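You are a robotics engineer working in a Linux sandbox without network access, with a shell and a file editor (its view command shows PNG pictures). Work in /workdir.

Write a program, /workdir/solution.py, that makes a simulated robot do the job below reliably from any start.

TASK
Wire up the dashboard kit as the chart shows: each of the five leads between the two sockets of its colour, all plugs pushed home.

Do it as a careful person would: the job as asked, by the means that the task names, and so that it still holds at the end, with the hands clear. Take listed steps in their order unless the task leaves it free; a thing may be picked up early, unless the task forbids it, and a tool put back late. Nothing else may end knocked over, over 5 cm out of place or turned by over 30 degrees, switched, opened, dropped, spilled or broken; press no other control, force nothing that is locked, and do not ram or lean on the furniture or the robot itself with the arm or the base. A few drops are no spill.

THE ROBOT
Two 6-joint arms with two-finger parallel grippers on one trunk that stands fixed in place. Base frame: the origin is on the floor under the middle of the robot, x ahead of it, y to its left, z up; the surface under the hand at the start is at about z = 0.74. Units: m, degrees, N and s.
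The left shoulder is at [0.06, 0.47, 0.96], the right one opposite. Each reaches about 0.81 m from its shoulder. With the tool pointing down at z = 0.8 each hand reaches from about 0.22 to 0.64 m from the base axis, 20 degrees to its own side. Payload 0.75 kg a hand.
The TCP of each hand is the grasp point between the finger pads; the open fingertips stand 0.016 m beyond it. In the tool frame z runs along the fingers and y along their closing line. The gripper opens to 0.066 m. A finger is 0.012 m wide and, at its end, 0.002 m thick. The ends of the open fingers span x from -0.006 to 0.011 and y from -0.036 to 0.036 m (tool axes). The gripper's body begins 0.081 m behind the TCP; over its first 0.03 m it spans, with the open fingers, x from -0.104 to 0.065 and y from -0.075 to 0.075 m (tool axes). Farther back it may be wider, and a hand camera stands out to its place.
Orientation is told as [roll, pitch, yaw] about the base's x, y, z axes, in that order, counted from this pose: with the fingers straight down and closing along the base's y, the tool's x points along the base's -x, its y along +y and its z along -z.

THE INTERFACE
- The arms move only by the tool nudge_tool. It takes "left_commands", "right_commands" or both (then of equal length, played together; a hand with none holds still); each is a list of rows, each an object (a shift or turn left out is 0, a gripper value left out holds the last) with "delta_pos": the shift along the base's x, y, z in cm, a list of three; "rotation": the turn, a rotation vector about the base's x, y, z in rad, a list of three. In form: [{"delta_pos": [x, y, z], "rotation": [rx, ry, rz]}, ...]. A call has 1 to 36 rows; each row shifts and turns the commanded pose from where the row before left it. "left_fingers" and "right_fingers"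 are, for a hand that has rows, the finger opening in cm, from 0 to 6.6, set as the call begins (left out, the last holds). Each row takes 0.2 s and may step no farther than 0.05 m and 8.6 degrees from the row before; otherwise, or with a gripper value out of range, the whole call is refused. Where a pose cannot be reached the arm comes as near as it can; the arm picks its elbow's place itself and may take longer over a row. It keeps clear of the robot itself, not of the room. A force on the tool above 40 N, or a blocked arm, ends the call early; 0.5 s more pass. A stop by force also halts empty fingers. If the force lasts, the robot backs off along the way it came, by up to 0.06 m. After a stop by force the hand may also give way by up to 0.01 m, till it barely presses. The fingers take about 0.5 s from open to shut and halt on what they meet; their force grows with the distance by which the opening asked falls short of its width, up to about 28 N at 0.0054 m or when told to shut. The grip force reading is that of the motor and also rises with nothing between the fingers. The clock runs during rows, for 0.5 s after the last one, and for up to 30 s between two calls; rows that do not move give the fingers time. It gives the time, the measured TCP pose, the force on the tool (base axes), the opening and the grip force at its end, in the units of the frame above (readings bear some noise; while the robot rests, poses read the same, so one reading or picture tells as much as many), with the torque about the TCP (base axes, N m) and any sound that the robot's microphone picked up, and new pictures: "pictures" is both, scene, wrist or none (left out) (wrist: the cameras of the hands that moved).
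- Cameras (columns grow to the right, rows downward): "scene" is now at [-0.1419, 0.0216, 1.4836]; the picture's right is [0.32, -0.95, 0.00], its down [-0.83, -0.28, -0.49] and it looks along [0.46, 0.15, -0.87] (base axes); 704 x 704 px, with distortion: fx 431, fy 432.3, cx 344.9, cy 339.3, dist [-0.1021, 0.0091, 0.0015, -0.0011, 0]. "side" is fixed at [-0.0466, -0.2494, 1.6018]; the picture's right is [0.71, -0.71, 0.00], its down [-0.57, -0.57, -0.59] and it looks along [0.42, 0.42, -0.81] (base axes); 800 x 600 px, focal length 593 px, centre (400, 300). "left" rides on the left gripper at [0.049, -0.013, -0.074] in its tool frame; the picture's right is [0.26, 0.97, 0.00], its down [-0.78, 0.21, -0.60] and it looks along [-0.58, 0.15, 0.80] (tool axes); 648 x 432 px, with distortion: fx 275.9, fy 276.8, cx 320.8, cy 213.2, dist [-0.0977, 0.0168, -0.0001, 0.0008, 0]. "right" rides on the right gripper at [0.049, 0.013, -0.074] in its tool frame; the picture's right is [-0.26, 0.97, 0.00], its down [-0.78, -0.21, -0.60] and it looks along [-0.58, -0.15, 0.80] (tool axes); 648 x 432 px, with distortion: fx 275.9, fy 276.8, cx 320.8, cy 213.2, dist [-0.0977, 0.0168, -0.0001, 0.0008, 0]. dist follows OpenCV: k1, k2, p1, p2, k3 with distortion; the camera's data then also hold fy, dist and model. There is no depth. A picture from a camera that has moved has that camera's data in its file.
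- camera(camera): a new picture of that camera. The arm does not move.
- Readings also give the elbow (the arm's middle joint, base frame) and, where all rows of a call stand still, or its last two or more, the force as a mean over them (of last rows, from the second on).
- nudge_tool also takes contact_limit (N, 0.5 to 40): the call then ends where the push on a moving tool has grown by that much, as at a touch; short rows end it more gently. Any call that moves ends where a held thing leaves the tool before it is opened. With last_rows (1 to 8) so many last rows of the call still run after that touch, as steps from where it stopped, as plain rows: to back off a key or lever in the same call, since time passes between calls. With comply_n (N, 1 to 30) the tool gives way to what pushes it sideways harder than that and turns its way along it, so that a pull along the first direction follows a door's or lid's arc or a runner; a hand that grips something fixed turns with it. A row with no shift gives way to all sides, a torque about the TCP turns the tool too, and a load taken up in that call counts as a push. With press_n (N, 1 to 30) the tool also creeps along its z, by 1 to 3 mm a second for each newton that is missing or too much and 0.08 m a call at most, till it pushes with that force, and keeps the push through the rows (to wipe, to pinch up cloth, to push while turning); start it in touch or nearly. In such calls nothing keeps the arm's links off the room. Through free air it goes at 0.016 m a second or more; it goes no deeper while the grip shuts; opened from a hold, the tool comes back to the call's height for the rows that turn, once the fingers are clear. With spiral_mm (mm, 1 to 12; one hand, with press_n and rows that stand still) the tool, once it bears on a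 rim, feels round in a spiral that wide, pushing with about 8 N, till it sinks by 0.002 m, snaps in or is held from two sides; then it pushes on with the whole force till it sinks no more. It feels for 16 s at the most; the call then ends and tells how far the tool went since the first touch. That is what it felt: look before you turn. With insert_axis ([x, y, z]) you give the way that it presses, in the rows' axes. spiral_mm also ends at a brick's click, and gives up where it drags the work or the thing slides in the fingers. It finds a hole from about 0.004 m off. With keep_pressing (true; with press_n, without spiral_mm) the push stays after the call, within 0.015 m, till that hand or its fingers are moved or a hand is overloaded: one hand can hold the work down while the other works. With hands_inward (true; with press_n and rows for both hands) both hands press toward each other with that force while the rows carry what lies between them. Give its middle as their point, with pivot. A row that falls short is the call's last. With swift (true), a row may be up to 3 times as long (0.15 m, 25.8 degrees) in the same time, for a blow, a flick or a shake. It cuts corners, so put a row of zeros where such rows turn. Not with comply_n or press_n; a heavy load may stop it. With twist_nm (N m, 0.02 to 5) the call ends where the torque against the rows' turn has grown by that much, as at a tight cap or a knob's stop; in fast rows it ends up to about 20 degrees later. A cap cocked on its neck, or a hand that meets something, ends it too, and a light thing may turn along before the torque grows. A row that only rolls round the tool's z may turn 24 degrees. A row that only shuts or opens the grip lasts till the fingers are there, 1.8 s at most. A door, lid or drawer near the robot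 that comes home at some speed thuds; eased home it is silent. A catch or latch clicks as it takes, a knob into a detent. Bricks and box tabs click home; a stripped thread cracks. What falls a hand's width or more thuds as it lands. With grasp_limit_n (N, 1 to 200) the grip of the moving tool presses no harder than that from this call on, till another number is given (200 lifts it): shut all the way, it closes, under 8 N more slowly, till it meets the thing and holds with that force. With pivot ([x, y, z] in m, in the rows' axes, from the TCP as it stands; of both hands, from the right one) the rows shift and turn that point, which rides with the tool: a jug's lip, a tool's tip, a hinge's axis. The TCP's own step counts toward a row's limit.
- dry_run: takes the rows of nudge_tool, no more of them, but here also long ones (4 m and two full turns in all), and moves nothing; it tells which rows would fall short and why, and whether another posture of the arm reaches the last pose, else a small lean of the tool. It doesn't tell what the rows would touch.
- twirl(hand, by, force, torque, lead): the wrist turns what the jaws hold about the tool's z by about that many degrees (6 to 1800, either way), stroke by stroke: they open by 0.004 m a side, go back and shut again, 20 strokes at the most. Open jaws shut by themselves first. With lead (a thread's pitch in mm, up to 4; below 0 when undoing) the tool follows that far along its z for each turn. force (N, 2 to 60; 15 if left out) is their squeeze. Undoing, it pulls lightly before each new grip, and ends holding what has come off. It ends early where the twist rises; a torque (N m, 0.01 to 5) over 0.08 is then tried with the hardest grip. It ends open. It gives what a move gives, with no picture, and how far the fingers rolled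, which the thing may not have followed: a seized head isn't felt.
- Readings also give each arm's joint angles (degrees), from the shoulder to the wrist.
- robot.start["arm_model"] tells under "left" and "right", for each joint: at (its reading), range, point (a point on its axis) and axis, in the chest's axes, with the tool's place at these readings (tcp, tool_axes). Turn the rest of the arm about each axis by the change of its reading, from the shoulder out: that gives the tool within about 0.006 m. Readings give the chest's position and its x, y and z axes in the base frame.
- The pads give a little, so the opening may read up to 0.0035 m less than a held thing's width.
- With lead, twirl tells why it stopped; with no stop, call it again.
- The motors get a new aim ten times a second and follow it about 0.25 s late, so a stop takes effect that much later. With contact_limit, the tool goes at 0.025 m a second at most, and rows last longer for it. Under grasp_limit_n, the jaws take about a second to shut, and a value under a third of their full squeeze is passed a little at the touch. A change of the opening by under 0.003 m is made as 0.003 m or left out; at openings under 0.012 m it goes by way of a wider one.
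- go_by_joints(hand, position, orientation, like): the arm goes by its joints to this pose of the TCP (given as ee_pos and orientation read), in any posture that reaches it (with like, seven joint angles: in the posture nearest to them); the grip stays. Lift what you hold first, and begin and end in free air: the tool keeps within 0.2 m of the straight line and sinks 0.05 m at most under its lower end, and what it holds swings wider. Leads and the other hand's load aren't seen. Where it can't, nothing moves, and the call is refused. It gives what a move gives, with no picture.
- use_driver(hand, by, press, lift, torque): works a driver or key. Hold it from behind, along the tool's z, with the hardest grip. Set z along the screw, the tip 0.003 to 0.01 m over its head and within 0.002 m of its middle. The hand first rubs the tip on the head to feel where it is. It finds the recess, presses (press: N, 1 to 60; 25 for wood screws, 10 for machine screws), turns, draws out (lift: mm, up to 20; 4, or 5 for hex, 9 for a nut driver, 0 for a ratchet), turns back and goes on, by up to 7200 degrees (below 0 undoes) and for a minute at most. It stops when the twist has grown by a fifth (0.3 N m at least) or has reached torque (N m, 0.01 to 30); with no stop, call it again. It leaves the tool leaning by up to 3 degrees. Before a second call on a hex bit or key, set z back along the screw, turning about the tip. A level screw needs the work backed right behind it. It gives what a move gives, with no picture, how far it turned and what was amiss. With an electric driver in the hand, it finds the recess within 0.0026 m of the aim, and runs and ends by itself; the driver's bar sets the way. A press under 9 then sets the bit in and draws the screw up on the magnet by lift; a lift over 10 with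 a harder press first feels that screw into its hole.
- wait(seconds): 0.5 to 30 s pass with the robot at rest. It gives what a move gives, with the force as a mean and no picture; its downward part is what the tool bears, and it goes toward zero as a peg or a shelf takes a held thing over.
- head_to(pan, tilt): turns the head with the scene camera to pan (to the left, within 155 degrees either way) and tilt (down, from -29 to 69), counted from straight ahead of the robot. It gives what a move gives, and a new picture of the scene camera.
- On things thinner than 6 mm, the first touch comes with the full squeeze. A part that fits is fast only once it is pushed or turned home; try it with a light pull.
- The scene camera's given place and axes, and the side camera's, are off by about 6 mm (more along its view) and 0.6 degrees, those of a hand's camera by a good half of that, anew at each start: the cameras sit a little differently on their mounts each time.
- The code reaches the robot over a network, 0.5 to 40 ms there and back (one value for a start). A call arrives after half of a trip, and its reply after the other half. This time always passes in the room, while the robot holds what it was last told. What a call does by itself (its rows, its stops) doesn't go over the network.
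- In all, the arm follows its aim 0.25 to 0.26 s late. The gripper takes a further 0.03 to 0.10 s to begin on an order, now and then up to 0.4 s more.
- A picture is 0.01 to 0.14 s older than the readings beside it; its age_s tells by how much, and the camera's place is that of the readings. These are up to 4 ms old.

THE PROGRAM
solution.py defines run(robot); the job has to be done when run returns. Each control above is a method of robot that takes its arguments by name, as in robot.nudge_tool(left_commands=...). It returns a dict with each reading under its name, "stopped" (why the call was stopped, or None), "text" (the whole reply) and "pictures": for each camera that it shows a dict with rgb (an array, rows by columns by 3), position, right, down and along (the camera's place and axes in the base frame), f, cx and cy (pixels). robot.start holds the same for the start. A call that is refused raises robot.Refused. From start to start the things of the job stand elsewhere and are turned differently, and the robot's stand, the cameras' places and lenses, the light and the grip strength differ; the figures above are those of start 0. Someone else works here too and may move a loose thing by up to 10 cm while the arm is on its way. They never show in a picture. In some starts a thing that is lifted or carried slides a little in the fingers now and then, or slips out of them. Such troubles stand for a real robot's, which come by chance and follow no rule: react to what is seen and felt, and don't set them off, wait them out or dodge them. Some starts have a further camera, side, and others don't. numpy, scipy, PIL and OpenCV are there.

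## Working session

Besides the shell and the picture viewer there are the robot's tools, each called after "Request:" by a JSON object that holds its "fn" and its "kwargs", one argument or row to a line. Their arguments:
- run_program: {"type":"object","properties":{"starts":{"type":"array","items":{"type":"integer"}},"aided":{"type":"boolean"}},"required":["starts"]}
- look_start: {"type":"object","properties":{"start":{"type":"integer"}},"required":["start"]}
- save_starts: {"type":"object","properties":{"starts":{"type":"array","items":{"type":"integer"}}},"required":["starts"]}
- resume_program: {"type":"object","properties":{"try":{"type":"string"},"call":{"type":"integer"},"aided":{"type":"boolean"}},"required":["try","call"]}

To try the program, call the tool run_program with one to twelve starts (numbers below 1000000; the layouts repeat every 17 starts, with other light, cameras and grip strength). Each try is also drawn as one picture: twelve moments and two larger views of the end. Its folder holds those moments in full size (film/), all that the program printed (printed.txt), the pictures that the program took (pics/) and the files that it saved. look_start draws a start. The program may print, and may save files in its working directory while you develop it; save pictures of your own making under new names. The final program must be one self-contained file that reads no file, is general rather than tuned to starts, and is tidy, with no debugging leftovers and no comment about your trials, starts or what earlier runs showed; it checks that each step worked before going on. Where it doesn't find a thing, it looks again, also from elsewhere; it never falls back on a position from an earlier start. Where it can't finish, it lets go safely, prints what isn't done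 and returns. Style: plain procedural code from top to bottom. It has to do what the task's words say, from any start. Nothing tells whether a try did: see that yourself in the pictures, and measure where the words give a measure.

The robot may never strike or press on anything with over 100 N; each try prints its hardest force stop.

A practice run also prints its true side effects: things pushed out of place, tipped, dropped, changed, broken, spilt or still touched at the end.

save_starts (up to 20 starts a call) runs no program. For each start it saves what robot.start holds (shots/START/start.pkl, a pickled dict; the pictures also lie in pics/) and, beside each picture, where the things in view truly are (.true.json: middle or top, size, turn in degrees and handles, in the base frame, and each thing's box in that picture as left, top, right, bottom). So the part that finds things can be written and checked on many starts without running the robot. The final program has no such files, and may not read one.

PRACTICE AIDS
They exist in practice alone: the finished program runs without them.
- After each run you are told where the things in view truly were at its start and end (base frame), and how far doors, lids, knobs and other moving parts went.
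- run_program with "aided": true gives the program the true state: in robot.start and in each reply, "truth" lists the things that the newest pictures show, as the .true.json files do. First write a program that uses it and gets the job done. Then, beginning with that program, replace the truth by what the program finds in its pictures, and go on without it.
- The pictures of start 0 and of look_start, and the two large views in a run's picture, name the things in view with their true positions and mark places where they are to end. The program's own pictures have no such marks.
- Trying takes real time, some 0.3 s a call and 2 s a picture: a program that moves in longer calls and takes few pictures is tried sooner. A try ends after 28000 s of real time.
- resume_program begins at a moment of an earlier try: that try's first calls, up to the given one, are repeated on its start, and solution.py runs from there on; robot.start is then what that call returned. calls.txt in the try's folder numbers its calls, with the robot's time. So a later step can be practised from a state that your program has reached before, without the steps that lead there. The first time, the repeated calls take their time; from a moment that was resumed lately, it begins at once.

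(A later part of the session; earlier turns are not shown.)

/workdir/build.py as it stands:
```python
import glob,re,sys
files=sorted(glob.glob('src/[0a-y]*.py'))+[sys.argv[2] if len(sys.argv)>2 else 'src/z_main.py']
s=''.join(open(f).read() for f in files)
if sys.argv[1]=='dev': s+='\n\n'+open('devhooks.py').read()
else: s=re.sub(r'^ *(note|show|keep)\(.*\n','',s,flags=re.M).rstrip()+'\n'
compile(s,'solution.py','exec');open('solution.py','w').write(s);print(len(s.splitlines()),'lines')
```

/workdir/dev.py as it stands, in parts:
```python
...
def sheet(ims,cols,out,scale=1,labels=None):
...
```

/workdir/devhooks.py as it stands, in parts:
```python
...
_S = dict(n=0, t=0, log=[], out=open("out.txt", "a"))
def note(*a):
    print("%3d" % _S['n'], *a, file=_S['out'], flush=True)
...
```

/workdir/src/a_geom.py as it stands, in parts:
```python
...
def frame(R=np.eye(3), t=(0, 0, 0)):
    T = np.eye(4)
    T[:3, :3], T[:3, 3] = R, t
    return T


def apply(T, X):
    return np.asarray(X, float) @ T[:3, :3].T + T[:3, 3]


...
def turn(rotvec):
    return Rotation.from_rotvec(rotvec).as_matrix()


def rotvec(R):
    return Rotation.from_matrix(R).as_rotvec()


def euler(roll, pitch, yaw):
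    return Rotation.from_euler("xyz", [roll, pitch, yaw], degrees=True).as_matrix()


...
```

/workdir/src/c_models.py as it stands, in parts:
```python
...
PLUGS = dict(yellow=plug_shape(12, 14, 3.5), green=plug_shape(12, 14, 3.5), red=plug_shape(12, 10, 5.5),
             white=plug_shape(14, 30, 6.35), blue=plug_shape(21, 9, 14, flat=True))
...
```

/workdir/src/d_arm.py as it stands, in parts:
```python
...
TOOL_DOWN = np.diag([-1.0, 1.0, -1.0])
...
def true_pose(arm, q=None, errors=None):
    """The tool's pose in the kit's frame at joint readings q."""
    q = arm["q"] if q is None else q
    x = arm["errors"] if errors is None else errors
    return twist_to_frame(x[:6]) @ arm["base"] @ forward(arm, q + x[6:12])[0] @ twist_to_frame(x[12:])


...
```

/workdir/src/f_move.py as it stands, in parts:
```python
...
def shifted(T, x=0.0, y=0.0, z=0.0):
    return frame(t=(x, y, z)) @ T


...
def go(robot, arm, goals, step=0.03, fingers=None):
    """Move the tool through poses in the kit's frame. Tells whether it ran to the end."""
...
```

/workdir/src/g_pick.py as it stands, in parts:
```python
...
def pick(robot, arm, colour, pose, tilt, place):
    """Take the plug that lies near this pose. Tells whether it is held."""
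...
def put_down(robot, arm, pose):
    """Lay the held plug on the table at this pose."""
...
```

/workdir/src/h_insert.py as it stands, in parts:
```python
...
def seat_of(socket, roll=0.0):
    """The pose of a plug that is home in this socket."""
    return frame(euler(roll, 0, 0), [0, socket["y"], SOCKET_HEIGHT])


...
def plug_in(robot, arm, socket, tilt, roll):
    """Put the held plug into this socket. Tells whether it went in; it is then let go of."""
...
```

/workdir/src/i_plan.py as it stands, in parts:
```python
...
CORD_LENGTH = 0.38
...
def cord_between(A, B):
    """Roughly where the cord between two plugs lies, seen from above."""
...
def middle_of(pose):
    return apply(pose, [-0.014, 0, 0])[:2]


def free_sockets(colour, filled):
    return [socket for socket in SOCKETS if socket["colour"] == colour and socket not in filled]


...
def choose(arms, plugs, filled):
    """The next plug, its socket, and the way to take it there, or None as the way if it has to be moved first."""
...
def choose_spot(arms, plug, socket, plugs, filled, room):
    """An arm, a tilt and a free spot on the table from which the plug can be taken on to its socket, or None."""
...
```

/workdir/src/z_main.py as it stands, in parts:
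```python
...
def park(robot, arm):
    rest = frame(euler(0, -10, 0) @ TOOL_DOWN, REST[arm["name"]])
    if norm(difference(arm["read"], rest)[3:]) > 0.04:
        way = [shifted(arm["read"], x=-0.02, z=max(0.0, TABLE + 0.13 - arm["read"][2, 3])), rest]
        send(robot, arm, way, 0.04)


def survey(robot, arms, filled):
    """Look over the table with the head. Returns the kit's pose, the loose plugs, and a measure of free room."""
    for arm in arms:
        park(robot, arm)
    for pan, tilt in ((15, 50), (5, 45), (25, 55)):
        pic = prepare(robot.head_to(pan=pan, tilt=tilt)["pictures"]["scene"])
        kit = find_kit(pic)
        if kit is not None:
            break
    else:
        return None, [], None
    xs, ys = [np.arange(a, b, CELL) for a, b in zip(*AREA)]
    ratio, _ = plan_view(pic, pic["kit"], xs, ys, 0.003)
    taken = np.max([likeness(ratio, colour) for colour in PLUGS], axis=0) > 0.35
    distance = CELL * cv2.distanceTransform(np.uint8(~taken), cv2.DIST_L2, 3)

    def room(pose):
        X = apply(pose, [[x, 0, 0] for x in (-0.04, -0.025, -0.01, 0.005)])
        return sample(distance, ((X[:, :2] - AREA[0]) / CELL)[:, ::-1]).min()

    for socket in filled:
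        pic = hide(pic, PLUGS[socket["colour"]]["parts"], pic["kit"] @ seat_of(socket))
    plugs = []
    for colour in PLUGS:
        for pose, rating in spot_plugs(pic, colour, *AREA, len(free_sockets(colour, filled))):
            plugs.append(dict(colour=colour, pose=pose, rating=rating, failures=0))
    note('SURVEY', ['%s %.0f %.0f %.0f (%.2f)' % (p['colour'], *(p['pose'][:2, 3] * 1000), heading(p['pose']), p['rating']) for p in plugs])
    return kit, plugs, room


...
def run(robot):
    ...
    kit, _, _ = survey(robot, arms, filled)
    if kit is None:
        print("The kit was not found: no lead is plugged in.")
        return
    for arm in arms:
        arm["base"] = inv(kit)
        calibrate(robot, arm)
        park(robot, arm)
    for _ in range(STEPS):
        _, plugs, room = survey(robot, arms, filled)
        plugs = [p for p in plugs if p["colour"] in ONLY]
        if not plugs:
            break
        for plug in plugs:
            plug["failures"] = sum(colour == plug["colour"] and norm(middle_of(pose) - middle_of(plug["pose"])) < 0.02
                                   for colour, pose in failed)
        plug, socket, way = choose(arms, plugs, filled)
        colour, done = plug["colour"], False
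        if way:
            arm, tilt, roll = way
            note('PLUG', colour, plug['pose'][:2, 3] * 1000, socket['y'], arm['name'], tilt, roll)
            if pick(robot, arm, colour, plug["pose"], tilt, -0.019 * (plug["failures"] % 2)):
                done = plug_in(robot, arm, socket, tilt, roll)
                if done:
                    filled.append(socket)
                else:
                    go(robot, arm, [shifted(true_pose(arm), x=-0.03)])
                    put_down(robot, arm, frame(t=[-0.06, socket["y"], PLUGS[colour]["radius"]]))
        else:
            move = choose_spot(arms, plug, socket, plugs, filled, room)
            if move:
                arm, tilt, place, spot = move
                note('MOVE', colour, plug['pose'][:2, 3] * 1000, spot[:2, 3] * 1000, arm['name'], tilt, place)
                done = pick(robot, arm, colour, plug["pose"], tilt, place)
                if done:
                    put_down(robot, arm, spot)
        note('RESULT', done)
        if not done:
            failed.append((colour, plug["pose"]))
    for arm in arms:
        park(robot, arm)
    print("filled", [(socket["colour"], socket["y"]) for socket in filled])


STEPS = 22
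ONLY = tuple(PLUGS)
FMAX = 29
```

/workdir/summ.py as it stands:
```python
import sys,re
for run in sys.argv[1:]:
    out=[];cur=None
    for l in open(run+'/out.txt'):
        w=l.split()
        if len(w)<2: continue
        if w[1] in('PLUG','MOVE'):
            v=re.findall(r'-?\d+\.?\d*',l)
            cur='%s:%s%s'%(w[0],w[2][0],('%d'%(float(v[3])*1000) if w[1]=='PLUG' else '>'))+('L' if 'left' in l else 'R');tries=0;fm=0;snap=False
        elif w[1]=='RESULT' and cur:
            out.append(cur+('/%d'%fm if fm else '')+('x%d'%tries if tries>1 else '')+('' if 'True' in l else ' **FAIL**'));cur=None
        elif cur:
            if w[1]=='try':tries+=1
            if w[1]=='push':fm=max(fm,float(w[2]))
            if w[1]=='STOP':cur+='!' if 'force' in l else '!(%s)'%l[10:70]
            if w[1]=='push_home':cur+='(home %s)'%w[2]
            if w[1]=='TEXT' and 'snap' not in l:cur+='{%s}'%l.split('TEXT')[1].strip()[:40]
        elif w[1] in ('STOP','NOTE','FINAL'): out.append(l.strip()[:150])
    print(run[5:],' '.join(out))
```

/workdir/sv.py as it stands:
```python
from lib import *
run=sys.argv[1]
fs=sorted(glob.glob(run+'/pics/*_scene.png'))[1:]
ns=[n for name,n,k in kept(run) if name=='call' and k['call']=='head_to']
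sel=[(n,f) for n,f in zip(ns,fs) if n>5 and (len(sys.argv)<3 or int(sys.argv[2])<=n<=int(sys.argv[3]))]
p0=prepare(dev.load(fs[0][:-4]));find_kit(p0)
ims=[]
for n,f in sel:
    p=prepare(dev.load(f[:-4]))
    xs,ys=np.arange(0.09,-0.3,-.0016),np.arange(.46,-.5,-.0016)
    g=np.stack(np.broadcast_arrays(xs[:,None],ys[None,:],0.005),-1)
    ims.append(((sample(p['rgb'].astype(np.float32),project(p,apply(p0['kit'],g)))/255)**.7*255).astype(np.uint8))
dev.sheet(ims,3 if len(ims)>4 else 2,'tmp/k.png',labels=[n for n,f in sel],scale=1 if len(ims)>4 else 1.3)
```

```bash
cd /workdir && cp -r src src_v10 && cat >> src/g_pick.py <<'E'
def hanging(arm, x, y, z, share=1.0, rest=TOOL_DOWN):
    """A pose from which a lead hangs over this point: the hand points away from its shoulder and a little down.
    With a share below 1 it is turned back towards the orientation rest."""
    shoulder = apply(arm["base"], arm["points"][0])
    raised = euler(0, -60, np.degrees(np.arctan2(y - shoulder[1], x - shoulder[0]))) @ TOOL_DOWN
    return frame(turn(share * rotvec(raised @ rest.T)) @ rest, [x, y, z])


def draw_out(robot, arm, landing, goal):
    """Lift the held plug till its lead hangs free of all others, and lay the lead down again on top of them:
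    the other plug at the pose landing, and the cord in a bow that leads to the held plug's goal."""
    here, plug = true_pose(arm), PLUGS[arm["held"]["colour"]]
    tip = apply(landing, [plug["pin"], 0, 0])
    length = CORD_LENGTH + 0.062 + plug["pin"]
    x, y = -0.17, np.clip(here[1, 3], *sorted([tip[1], arm["base"][1, 3] + (0.05 if arm["name"] == "left" else -0.05) * 1]) ) if 0 else here[1, 3]
    go(robot, arm, [shifted(here, z=0.08)], 0.02)
    for share in (0.35, 0.7, 1):
        go(robot, arm, [hanging(arm, here[0, 3] + share * (x - here[0, 3]), y, 0.08 + share * (length - 0.04), share, here[:3, :3])], 0.015)
        snap(robot)
    go(robot, arm, [hanging(arm, tip[0], tip[1], length + 0.04)], 0.012)
    robot.wait(seconds=1.5)
    snap(robot)
    bow = cord_between(landing, goal)[:-2]
    left = np.cumsum(norm(np.diff(bow, axis=0), axis=1)[::-1])[::-1] + 0.024
    rest = (goal @ inv(arm["held"]["pose"]))[:3, :3]
    way = [hanging(arm, tip[0], tip[1], length)]
    way += [hanging(arm, *bow[k], max(left[k], 0.07), left[k] / length, rest) for k in range(0, 39, 3)]
    for part in (way[:2], way[2:6], way[6:10], way[10:]):
        go(robot, arm, part, 0.012)
        snap(robot)


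E
cat >> devhooks.py <<'E'
def snap(robot):
    for cam in ('side',):
        p = robot.r.camera(camera=cam)['pictures'][cam]; _S['n'] += 1
        cv2.imwrite("s%04d%s.jpg" % (_S['n'], cam), np.asarray(p['rgb'])[:, :, ::-1])
E
python - <<'E'
s=open('src/z_main.py').read()
a=s.index('    for _ in range(STEPS):');b=s.index('    for arm in arms:\n        park(robot, arm)\n    print')
s=s[:a]+'''    for _ in range(STEPS):
        _, plugs, room = survey(robot, arms, filled)
        mine = []
        for colour in ONLY:
            mine = mine or [p for p in plugs if p["colour"] == colour]
        if not mine:
            break
        colour = mine[0]["colour"]
        for plug in plugs:
            plug["failures"] = sum(c == plug["colour"] and norm(middle_of(pose) - middle_of(plug["pose"])) < 0.02
                                   for c, pose in failed)
        plug, socket, way = choose(arms if colour != "red" else arms[1:], mine, filled)
        done = False
        if way:
            arm, tilt, roll = way
            note('PLUG', colour, plug['pose'][:2, 3] * 1000, socket['y'], arm['name'], tilt, roll)
            if pick(robot, arm, colour, plug["pose"], tilt, -0.019 * (plug["failures"] % 2)):
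                others = [s for s in free_sockets(colour, filled) if s is not socket]
                if others and colour != "blue":
                    spots = [frame(t=[x, y, PLUGS[colour]["radius"]]) for x in (-0.06, -0.08, -0.1) for y in np.arange(-0.44, 0.4, 0.015)]
                    spots = [p for p in spots if (y_ok := (p[1, 3] > -0.18 if arm["name"] == "left" else p[1, 3] < -0.2)) and (p[1, 3] - socket["y"]) * np.sign(others[0]["y"] - socket["y"]) > 0.05]
                    landing = min(spots, key=lambda p: abs(p[1, 3] - others[0]["y"]) - 5 * min(room(p), 0.03) - 0.3 * p[0, 3])
                    note('DRAW', landing[:2, 3] * 1000)
                    draw_out(robot, arm, landing, shifted(seat_of(socket, roll), x=-0.03))
                done = plug_in(robot, arm, socket, tilt, roll)
                if done:
                    filled.append(socket)
                else:
                    go(robot, arm, [shifted(true_pose(arm), x=-0.03)])
                    put_down(robot, arm, frame(t=[-0.06, socket["y"], PLUGS[colour]["radius"]]))
        else:
            move = choose_spot(arms, plug, socket, plugs, filled, room)
            if move:
                arm, tilt, place, spot = move
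                note('MOVE', colour, plug['pose'][:2, 3] * 1000, spot[:2, 3] * 1000, arm['name'], tilt, place)
                done = pick(robot, arm, colour, plug["pose"], tilt, place)
                if done:
                    put_down(robot, arm, spot)
        note('RESULT', done)
        if not done:
            failed.append((colour, plug["pose"]))
'''+s[b:]
s=s.replace('ONLY = tuple(PLUGS)','ONLY = ("white", "green", "red", "blue", "yellow")').replace('STEPS = 22','STEPS = 14')
open('src/z_main.py','w').write(s)
E
python build.py dev
```

```text
1170 lines
```

Request:
{"fn": "run_program", "kwargs": {
  "starts": [8,10],
  "aided": true
}}

```text
start 8: the program ran to its end; ended at 775 s after 570 calls; force stops 0; side effects: none; picture: runs/011_start8/film.png
truly, at the start (base frame, m): yellow patch lead middle [0.288, 0.363, 0.744]; yellow lead plug middle [0.412, 0.396, 0.746], turned -98.0 degrees; yellow lead plug middle [0.399, 0.297, 0.746], turned -99.0 degrees; blue patch lead middle [0.298, 0.582, 0.743]; blue lead plug middle [0.424, 0.572, 0.746], turned -118.0 degrees; blue lead plug middle [0.377, 0.483, 0.746], turned -118.0 degrees; green patch lead middle [0.324, 0.319, 0.743]; green lead plug middle [0.451, 0.343, 0.746], turned -101.0 degrees; green lead plug middle [0.43, 0.246, 0.746], turned -102.0 degrees; red patch lead middle [0.334, -0.117, 0.743]; red lead plug middle [0.455, -0.08, 0.746], turned -96.0 degrees; red lead plug middle [0.444, -0.18, 0.746], turned -96.0 degrees; white patch lead middle [0.295, 0.032, 0.743]; white lead plug middle [0.415, 0.071, 0.747], turned -95.0 degrees; white lead plug middle [0.406, -0.029, 0.747], turned -95.0 degrees
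truly, at the end (base frame, m): yellow patch lead middle [0.369, 0.507, 0.755]; yellow lead plug middle [0.486, 0.553, 0.772], turned -90.0 degrees; yellow lead plug middle [0.486, 0.453, 0.772], turned -90.0 degrees; blue patch lead middle [0.4, 0.29, 0.756]; blue lead plug middle [0.483, 0.392, 0.772], turned -86.0 degrees; blue lead plug middle [0.483, 0.293, 0.772], turned -90.0 degrees; green patch lead middle [0.374, 0.061, 0.755]; green lead plug middle [0.486, 0.153, 0.772], turned -90.0 degrees; green lead plug middle [0.486, -0.032, 0.772], turned -90.0 degrees; red patch lead middle [0.374, 0.119, 0.769]; red lead plug middle [0.484, 0.063, 0.772], turned 92.0 degrees; red lead plug middle [0.484, 0.2, 0.772], turned -89.0 degrees; white patch lead middle [0.381, -0.146, 0.752]; white lead plug middle [0.494, -0.092, 0.772], turned -90.0 degrees; white lead plug middle [0.494, -0.197, 0.772], turned -90.0 degrees
filled [('white', -0.397), ('white', -0.292), ('green', -0.047), ('green', -0.232), ('red', 0.0), ('red', -0.137), ('blue', 0.193), ('blue', 0.093), ('yellow', 0.353), ('yellow', 0.253)]

start 10: the program ran to its end; ended at 388 s after 274 calls; force stops 0; side effects: none; picture: runs/011_start10/film.png
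truly, at the start (base frame, m): yellow patch lead middle [0.32, 0.281, 0.743]; yellow lead plug middle [0.418, 0.359, 0.746], turned -72.0 degrees; yellow lead plug middle [0.45, 0.264, 0.746], turned -80.0 degrees; blue patch lead middle [0.311, 0.587, 0.743]; blue lead plug middle [0.437, 0.592, 0.746], turned -111.0 degrees; blue lead plug middle [0.401, 0.498, 0.746], turned -111.0 degrees; green patch lead middle [0.305, 0.159, 0.743]; green lead plug middle [0.429, 0.204, 0.746], turned -87.0 degrees; green lead plug middle [0.419, 0.105, 0.746], turned -93.0 degrees; red patch lead middle [0.287, -0.094, 0.744]; red lead plug middle [0.409, -0.113, 0.746], turned -122.0 degrees; red lead plug middle [0.364, -0.194, 0.746], turned -121.0 degrees; white patch lead middle [0.299, -0.022, 0.744]; white lead plug middle [0.41, 0.041, 0.747], turned -82.0 degrees; white lead plug middle [0.417, -0.047, 0.747], turned -77.0 degrees
truly, at the end (base frame, m): yellow patch lead middle [0.319, 0.285, 0.743]; yellow lead plug middle [0.419, 0.359, 0.746], turned -75.0 degrees; yellow lead plug middle [0.45, 0.264, 0.746], turned -81.0 degrees; blue patch lead middle [0.311, 0.587, 0.743]; blue lead plug middle [0.437, 0.592, 0.746], turned -111.0 degrees; blue lead plug middle [0.401, 0.498, 0.746], turned -111.0 degrees; green patch lead middle [0.374, 0.062, 0.755]; green lead plug middle [0.485, 0.153, 0.772], turned -90.0 degrees; green lead plug middle [0.486, -0.032, 0.772], turned -91.0 degrees; red patch lead middle [0.28, -0.063, 0.743]; red lead plug middle [0.391, -0.064, 0.746], turned -126.0 degrees; red lead plug middle [0.361, -0.187, 0.746], turned -133.0 degrees; white patch lead middle [0.379, -0.143, 0.758]; white lead plug middle [0.494, -0.092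, 0.772], turned -90.0 degrees; white lead plug middle [0.494, -0.197, 0.772], turned -90.0 degrees
filled [('white', -0.292), ('white', -0.397), ('green', -0.047), ('green', -0.232)]
```

```bash
cd /workdir; python summ.py runs/011* | cut -c1-600; ./py sv.py runs/011_start8; cp tmp/k.png tmp/k8.png; ./py sv.py runs/011_start10; cp tmp/k.png tmp/k10.png; grep -E "DRAW|PLUG|MOVE|TEXT|STOP" runs/011_start8/out.txt | cut -c1-150; ls runs/011_start8/s0*.jpg | wc -l
```

```text
011_start10 14:w-292R/16 74:w-397R **FAIL** 81:w-397R **FAIL** 88:w-397R **FAIL** 95:w-397R **FAIL** 102:w-397R **FAIL** 109:w-397R **FAIL** 116:w-397R **FAIL** 123:w-397R **FAIL** 130:w-397R **FAIL** 137:w-397R **FAIL** 144:w-397R/16 188:g-47L/16 239:g-232L/16
011_start8 14:w-397R/20 78:w-292R/20 127:g-47L/8 179:g-232L/20 224:r>R 242:r>R 262:r0L/8 316:r-137L/16 357:b193L/12 390:b93L/16 432:y253L **FAIL** 445:y353L/12 501:y>L 517:y253L/16x2
 14 PLUG white [ -84.2 -232.4] -0.397 right 20 0
 26 DRAW [ -60. -320.]
 71 TEXT heard: snap
 78 PLUG white [-100.2 -331.6] -0.292 right 20 0
120 TEXT heard: snap
127 PLUG green [-32.2 141.6] -0.047 left 20 0
137 DRAW [ -60. -170.]
172 TEXT heard: snap
179 PLUG green [ -82. -124.] -0.232 left 20 -15
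217 TEXT heard: snap
224 MOVE red [ -36.2 -382.4] [ -50. -185.] right 25 0
242 MOVE red [ -28.8 -282.8] [-110. -155.] right 20 0
262 PLUG red [-162. -106.] 0.0 left 20 0
272 DRAW [ -60. -110.]
309 TEXT heard: snap
316 PLUG red [ -74.8 -106.8] -0.137 left 20 0
350 TEXT heard: snap
357 PLUG blue [-58.8 369.2] 0.193 left 20 0
383 TEXT heard: snap
390 PLUG blue [-73.3 263. ] 0.093 left 20 0
425 TEXT heard: snap
432 PLUG yellow [-104.   90.] 0.253 left 20 0
445 PLUG yellow [-70. 194.] 0.353 left 15 0
455 DRAW [-60. 250.]
494 TEXT heard: snap
501 MOVE yellow [-86. 254.] [-80. 220.] left 5 0
517 PLUG yellow [-76.2 215.6] 0.253 left 15 0
564 TEXT heard: snap
32
```

View /workdir/tmp/k8.png

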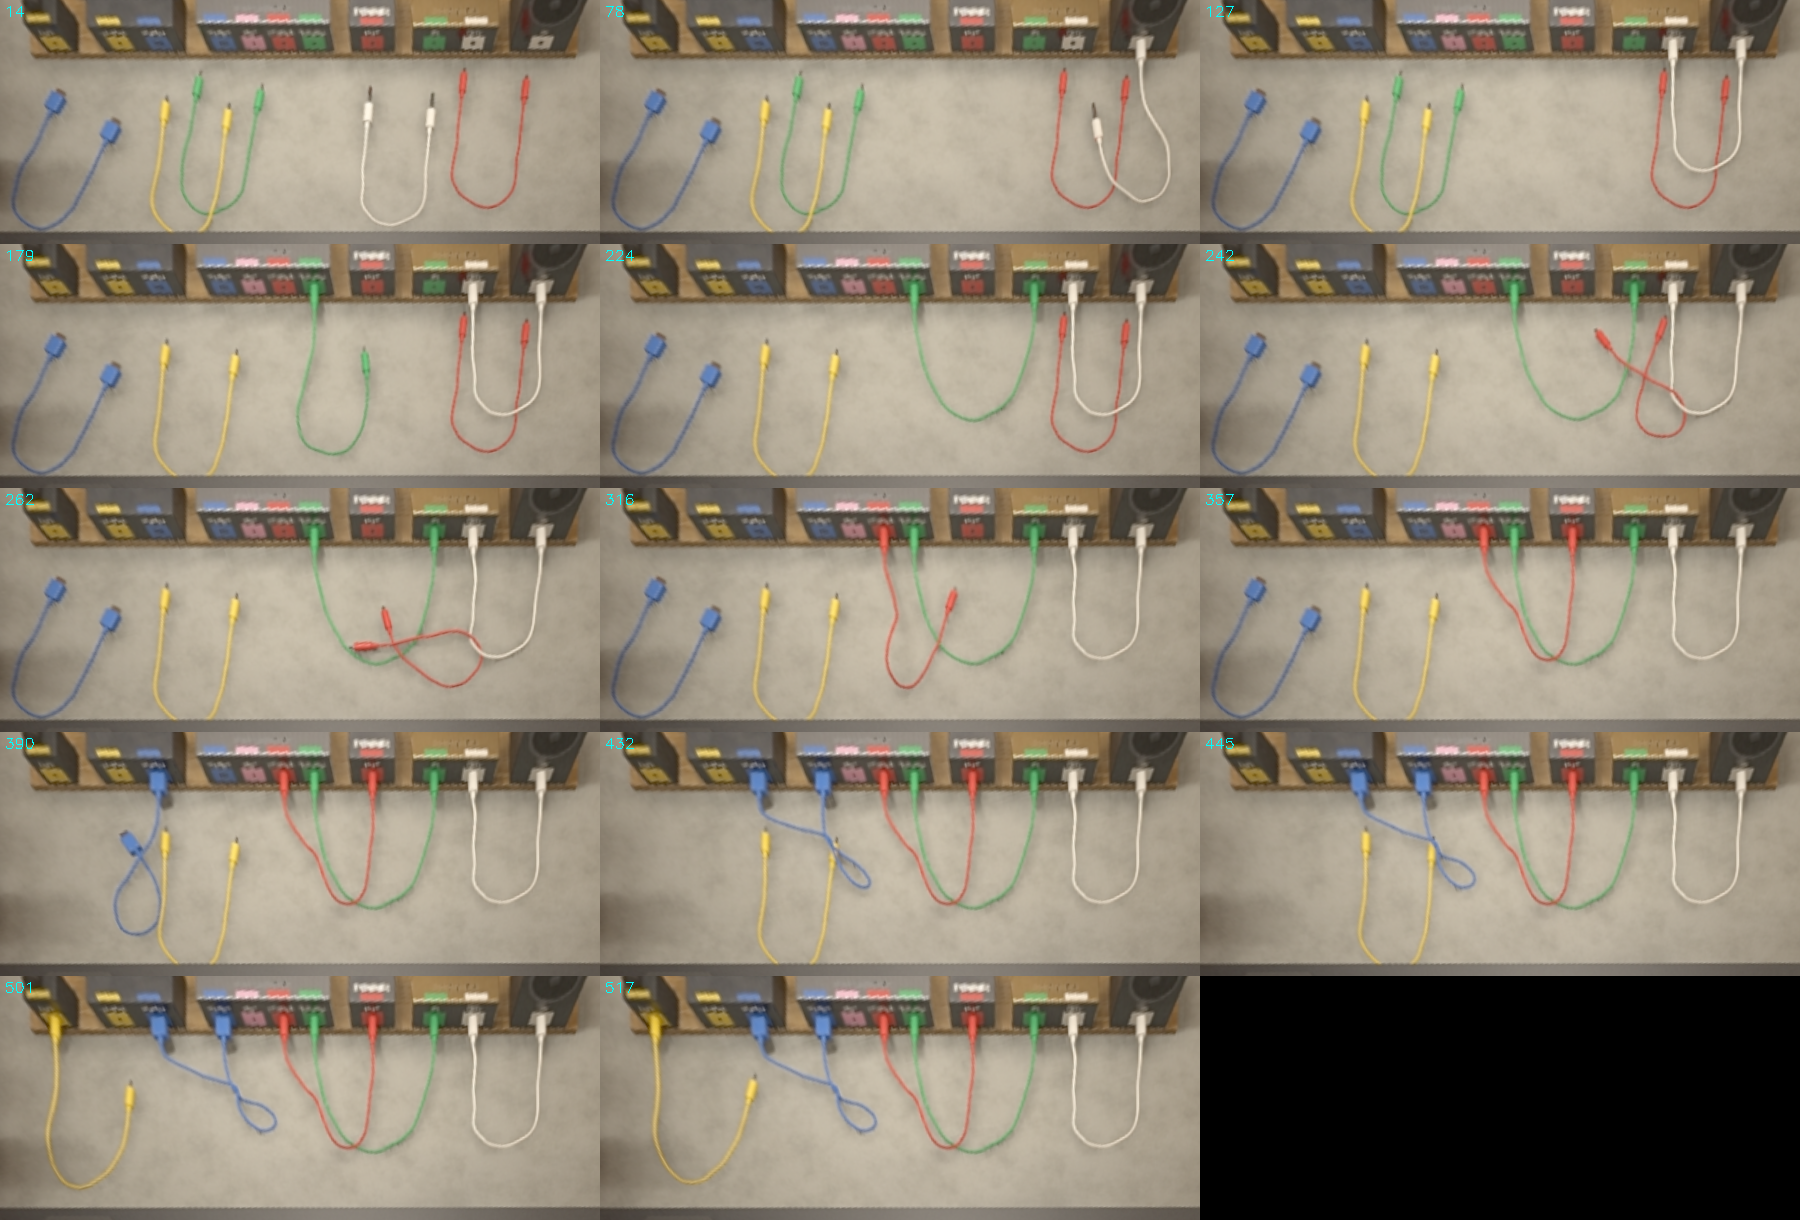

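View /workdir/tmp/k10.png

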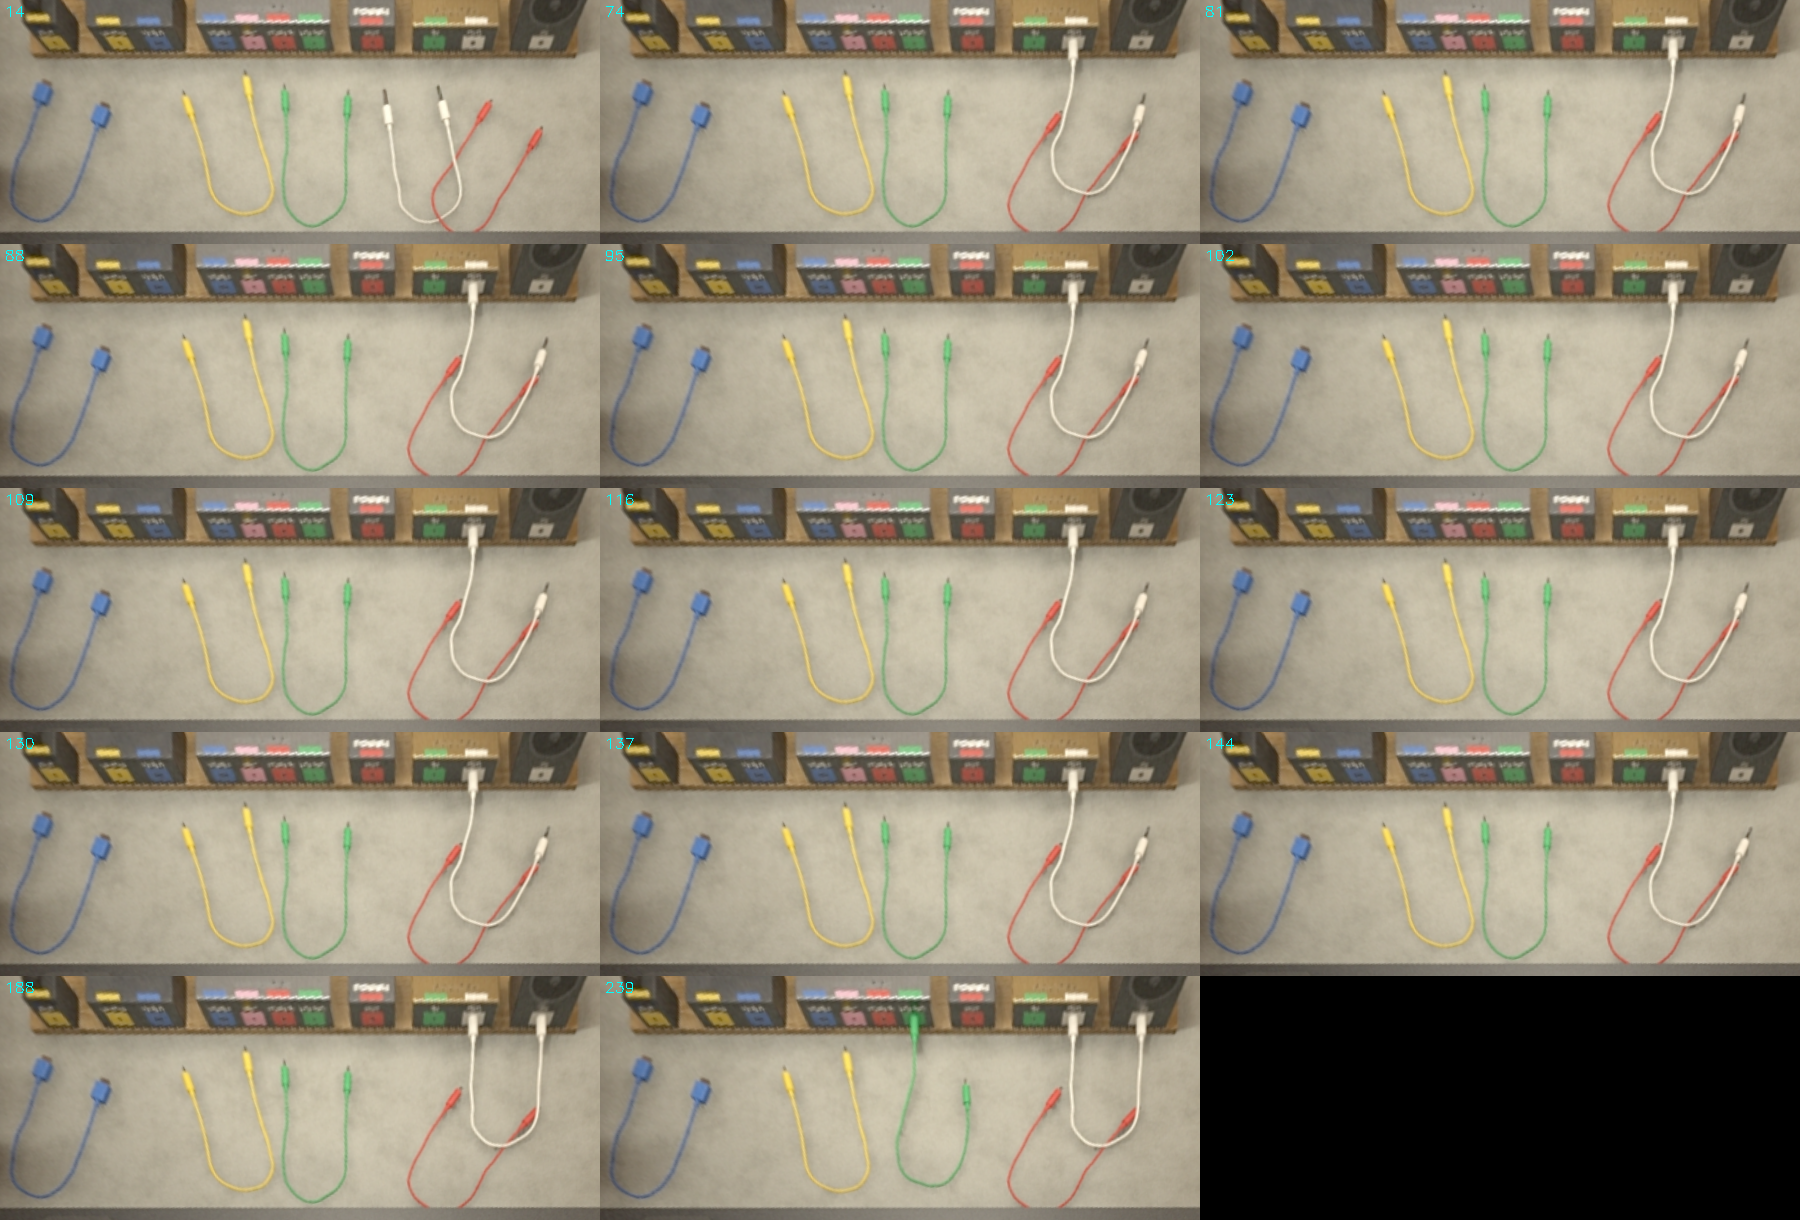

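```bash
cd /workdir && cat > ss.py <<'E'
import sys,glob,cv2,dev
run=sys.argv[1];a,b=map(int,sys.argv[2].split('-'))
fs=[f for f in sorted(glob.glob(run+'/s0*.jpg')) if a<=int(f.split('/')[-1][1:5])<=b]
dev.sheet([cv2.imread(f)[40:600,100:760,::-1] for f in fs],4,'tmp/k.png',scale=.6,labels=[f[-12:-8] for f in fs])
E
./py ss.py runs/011_start8 135-160; cp tmp/k.png tmp/k8.png; sed -n '/^ 74 PLUG/,/^ 95/p' runs/011_start10/out.txt | cut -c1-200; cat vs.py; ./py vs.py runs/011_start10 8 74-160
```

```text
 74 PLUG white [ -78.8 -406.8] -0.397 right 20 0
 75   go right [ -92.3 -401.9   73.4] err [ 0.3 -0.9  0.5  0.5 -1.2  8.1] [-3.3 -4.4  1.5]
 76   kit 0.61 [-0.  -0.5  0.1  0.7  0.1 -1.8]
 76   on table 0.47 [-0.   1.   5.8 -4.1  2.7 -0.3]
 78   run_up err [ 0.5 -0.1 -0.1  0.3  0.9  1.8] [-0.3  0.1 -0.4  4.7  4.2 -3.9]
 79   kit 0.54 [-0.2  0.  -0.2 -0.4 -0.6  0.8]
 79   on table 0.27 [-0.   0.6  0.8  0.  -0.3  0.1]
 79 RESULT False
 81 SURVEY ['yellow -65 165 20 (1.29)', 'yellow -34 66 10 (1.26)', 'green -54 4 0 (1.36)', 'green -62 -96 0 (1.33)', 'red -90 -273 -30 (0.93)', 'red -123 -395 -40 (0.70)', 'white -79 -407 -20 (1.46)',
 81 PLUG white [ -78.8 -406.8] -0.397 right 20 0
 82   go right [ -99.  -399.4   73.4] err [-0.2  0.1 -0.   1.8  0.3  3.5] [-4.1 -4.1  1.4]
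 83   kit 0.60 [-0.  -0.4  0.1  0.3  0.2 -1.8]
 83   on table 0.47 [ 0.   1.   6.4 -3.8  2.7 -0.3]
 85   run_up err [-0.4  0.3 -0.2 -2.  -1.9 -0.2] [-0.4  0.1 -0.5  3.9  3.2 -6.1]
 86   kit 0.50 [-0.1  0.1 -0.2 -0.1 -0.6  0.9]
 86   on table 0.21 [-0.   1.3 -0.7  0.  -0.8 -0.5]
 86 RESULT False
 88 SURVEY ['yellow -65 165 20 (1.28)', 'yellow -32 66 10 (1.27)', 'green -54 4 0 (1.35)', 'green -62 -96 0 (1.34)', 'red -90 -273 -30 (0.95)', 'red -123 -395 -40 (0.64)', 'white -79 -409 -20 (1.52)',
 88 PLUG white [ -78.8 -408.8] -0.397 right 20 0
 89   go right [ -92.3 -403.9   73.4] err [-0.2  0.   0.2  0.4  2.8  0.4] [-2.7 -4.   1.9]
 90   kit 0.63 [-0.1 -0.4  0.   0.1  0.7 -1.1]
 90   on table 0.45 [-0.1  1.   2.6 -5.1  1.5 -0.2]
 92   run_up err [-0.   0.  -0.2 -1.4 -2.  -0.2] [-0.2  0.1 -0.5  4.8  2.6 -6. ]
 93   kit 0.55 [-0.   0.  -0.1  1.2 -0.5  0.4]
 93   on table 0.27 [-0.   0.7  0.6  1.8  0.7 -0.1]
 93 RESULT False
 95 SURVEY ['yellow -65 165 20 (1.29)', 'yellow -34 66 10 (1.28)', 'green -54 4 0 (1.35)', 'green -62 -96 0 (1.33)', 'red -90 -273 -30 (0.93)', 'red -123 -395 -40 (0.64)', 'white -81 -409 -20 (1.57)',
import sys,glob,cv2,dev
run=sys.argv[1];ns=sys.argv[2:]
fs=[]
for n in ns:
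    if '-' in n:
        a,b=map(int,n.split('-'));fs+=[f for f in sorted(glob.glob(run+'/v*.jpg')) if a<=int(f.split('/v')[-1][:4])<=b]
    else: fs+=glob.glob(run+'/v%04d*.jpg'%int(n))
dev.sheet([cv2.imread(f)[:,:,::-1] for f in fs],min(len(fs),5),'tmp/k.png')
```

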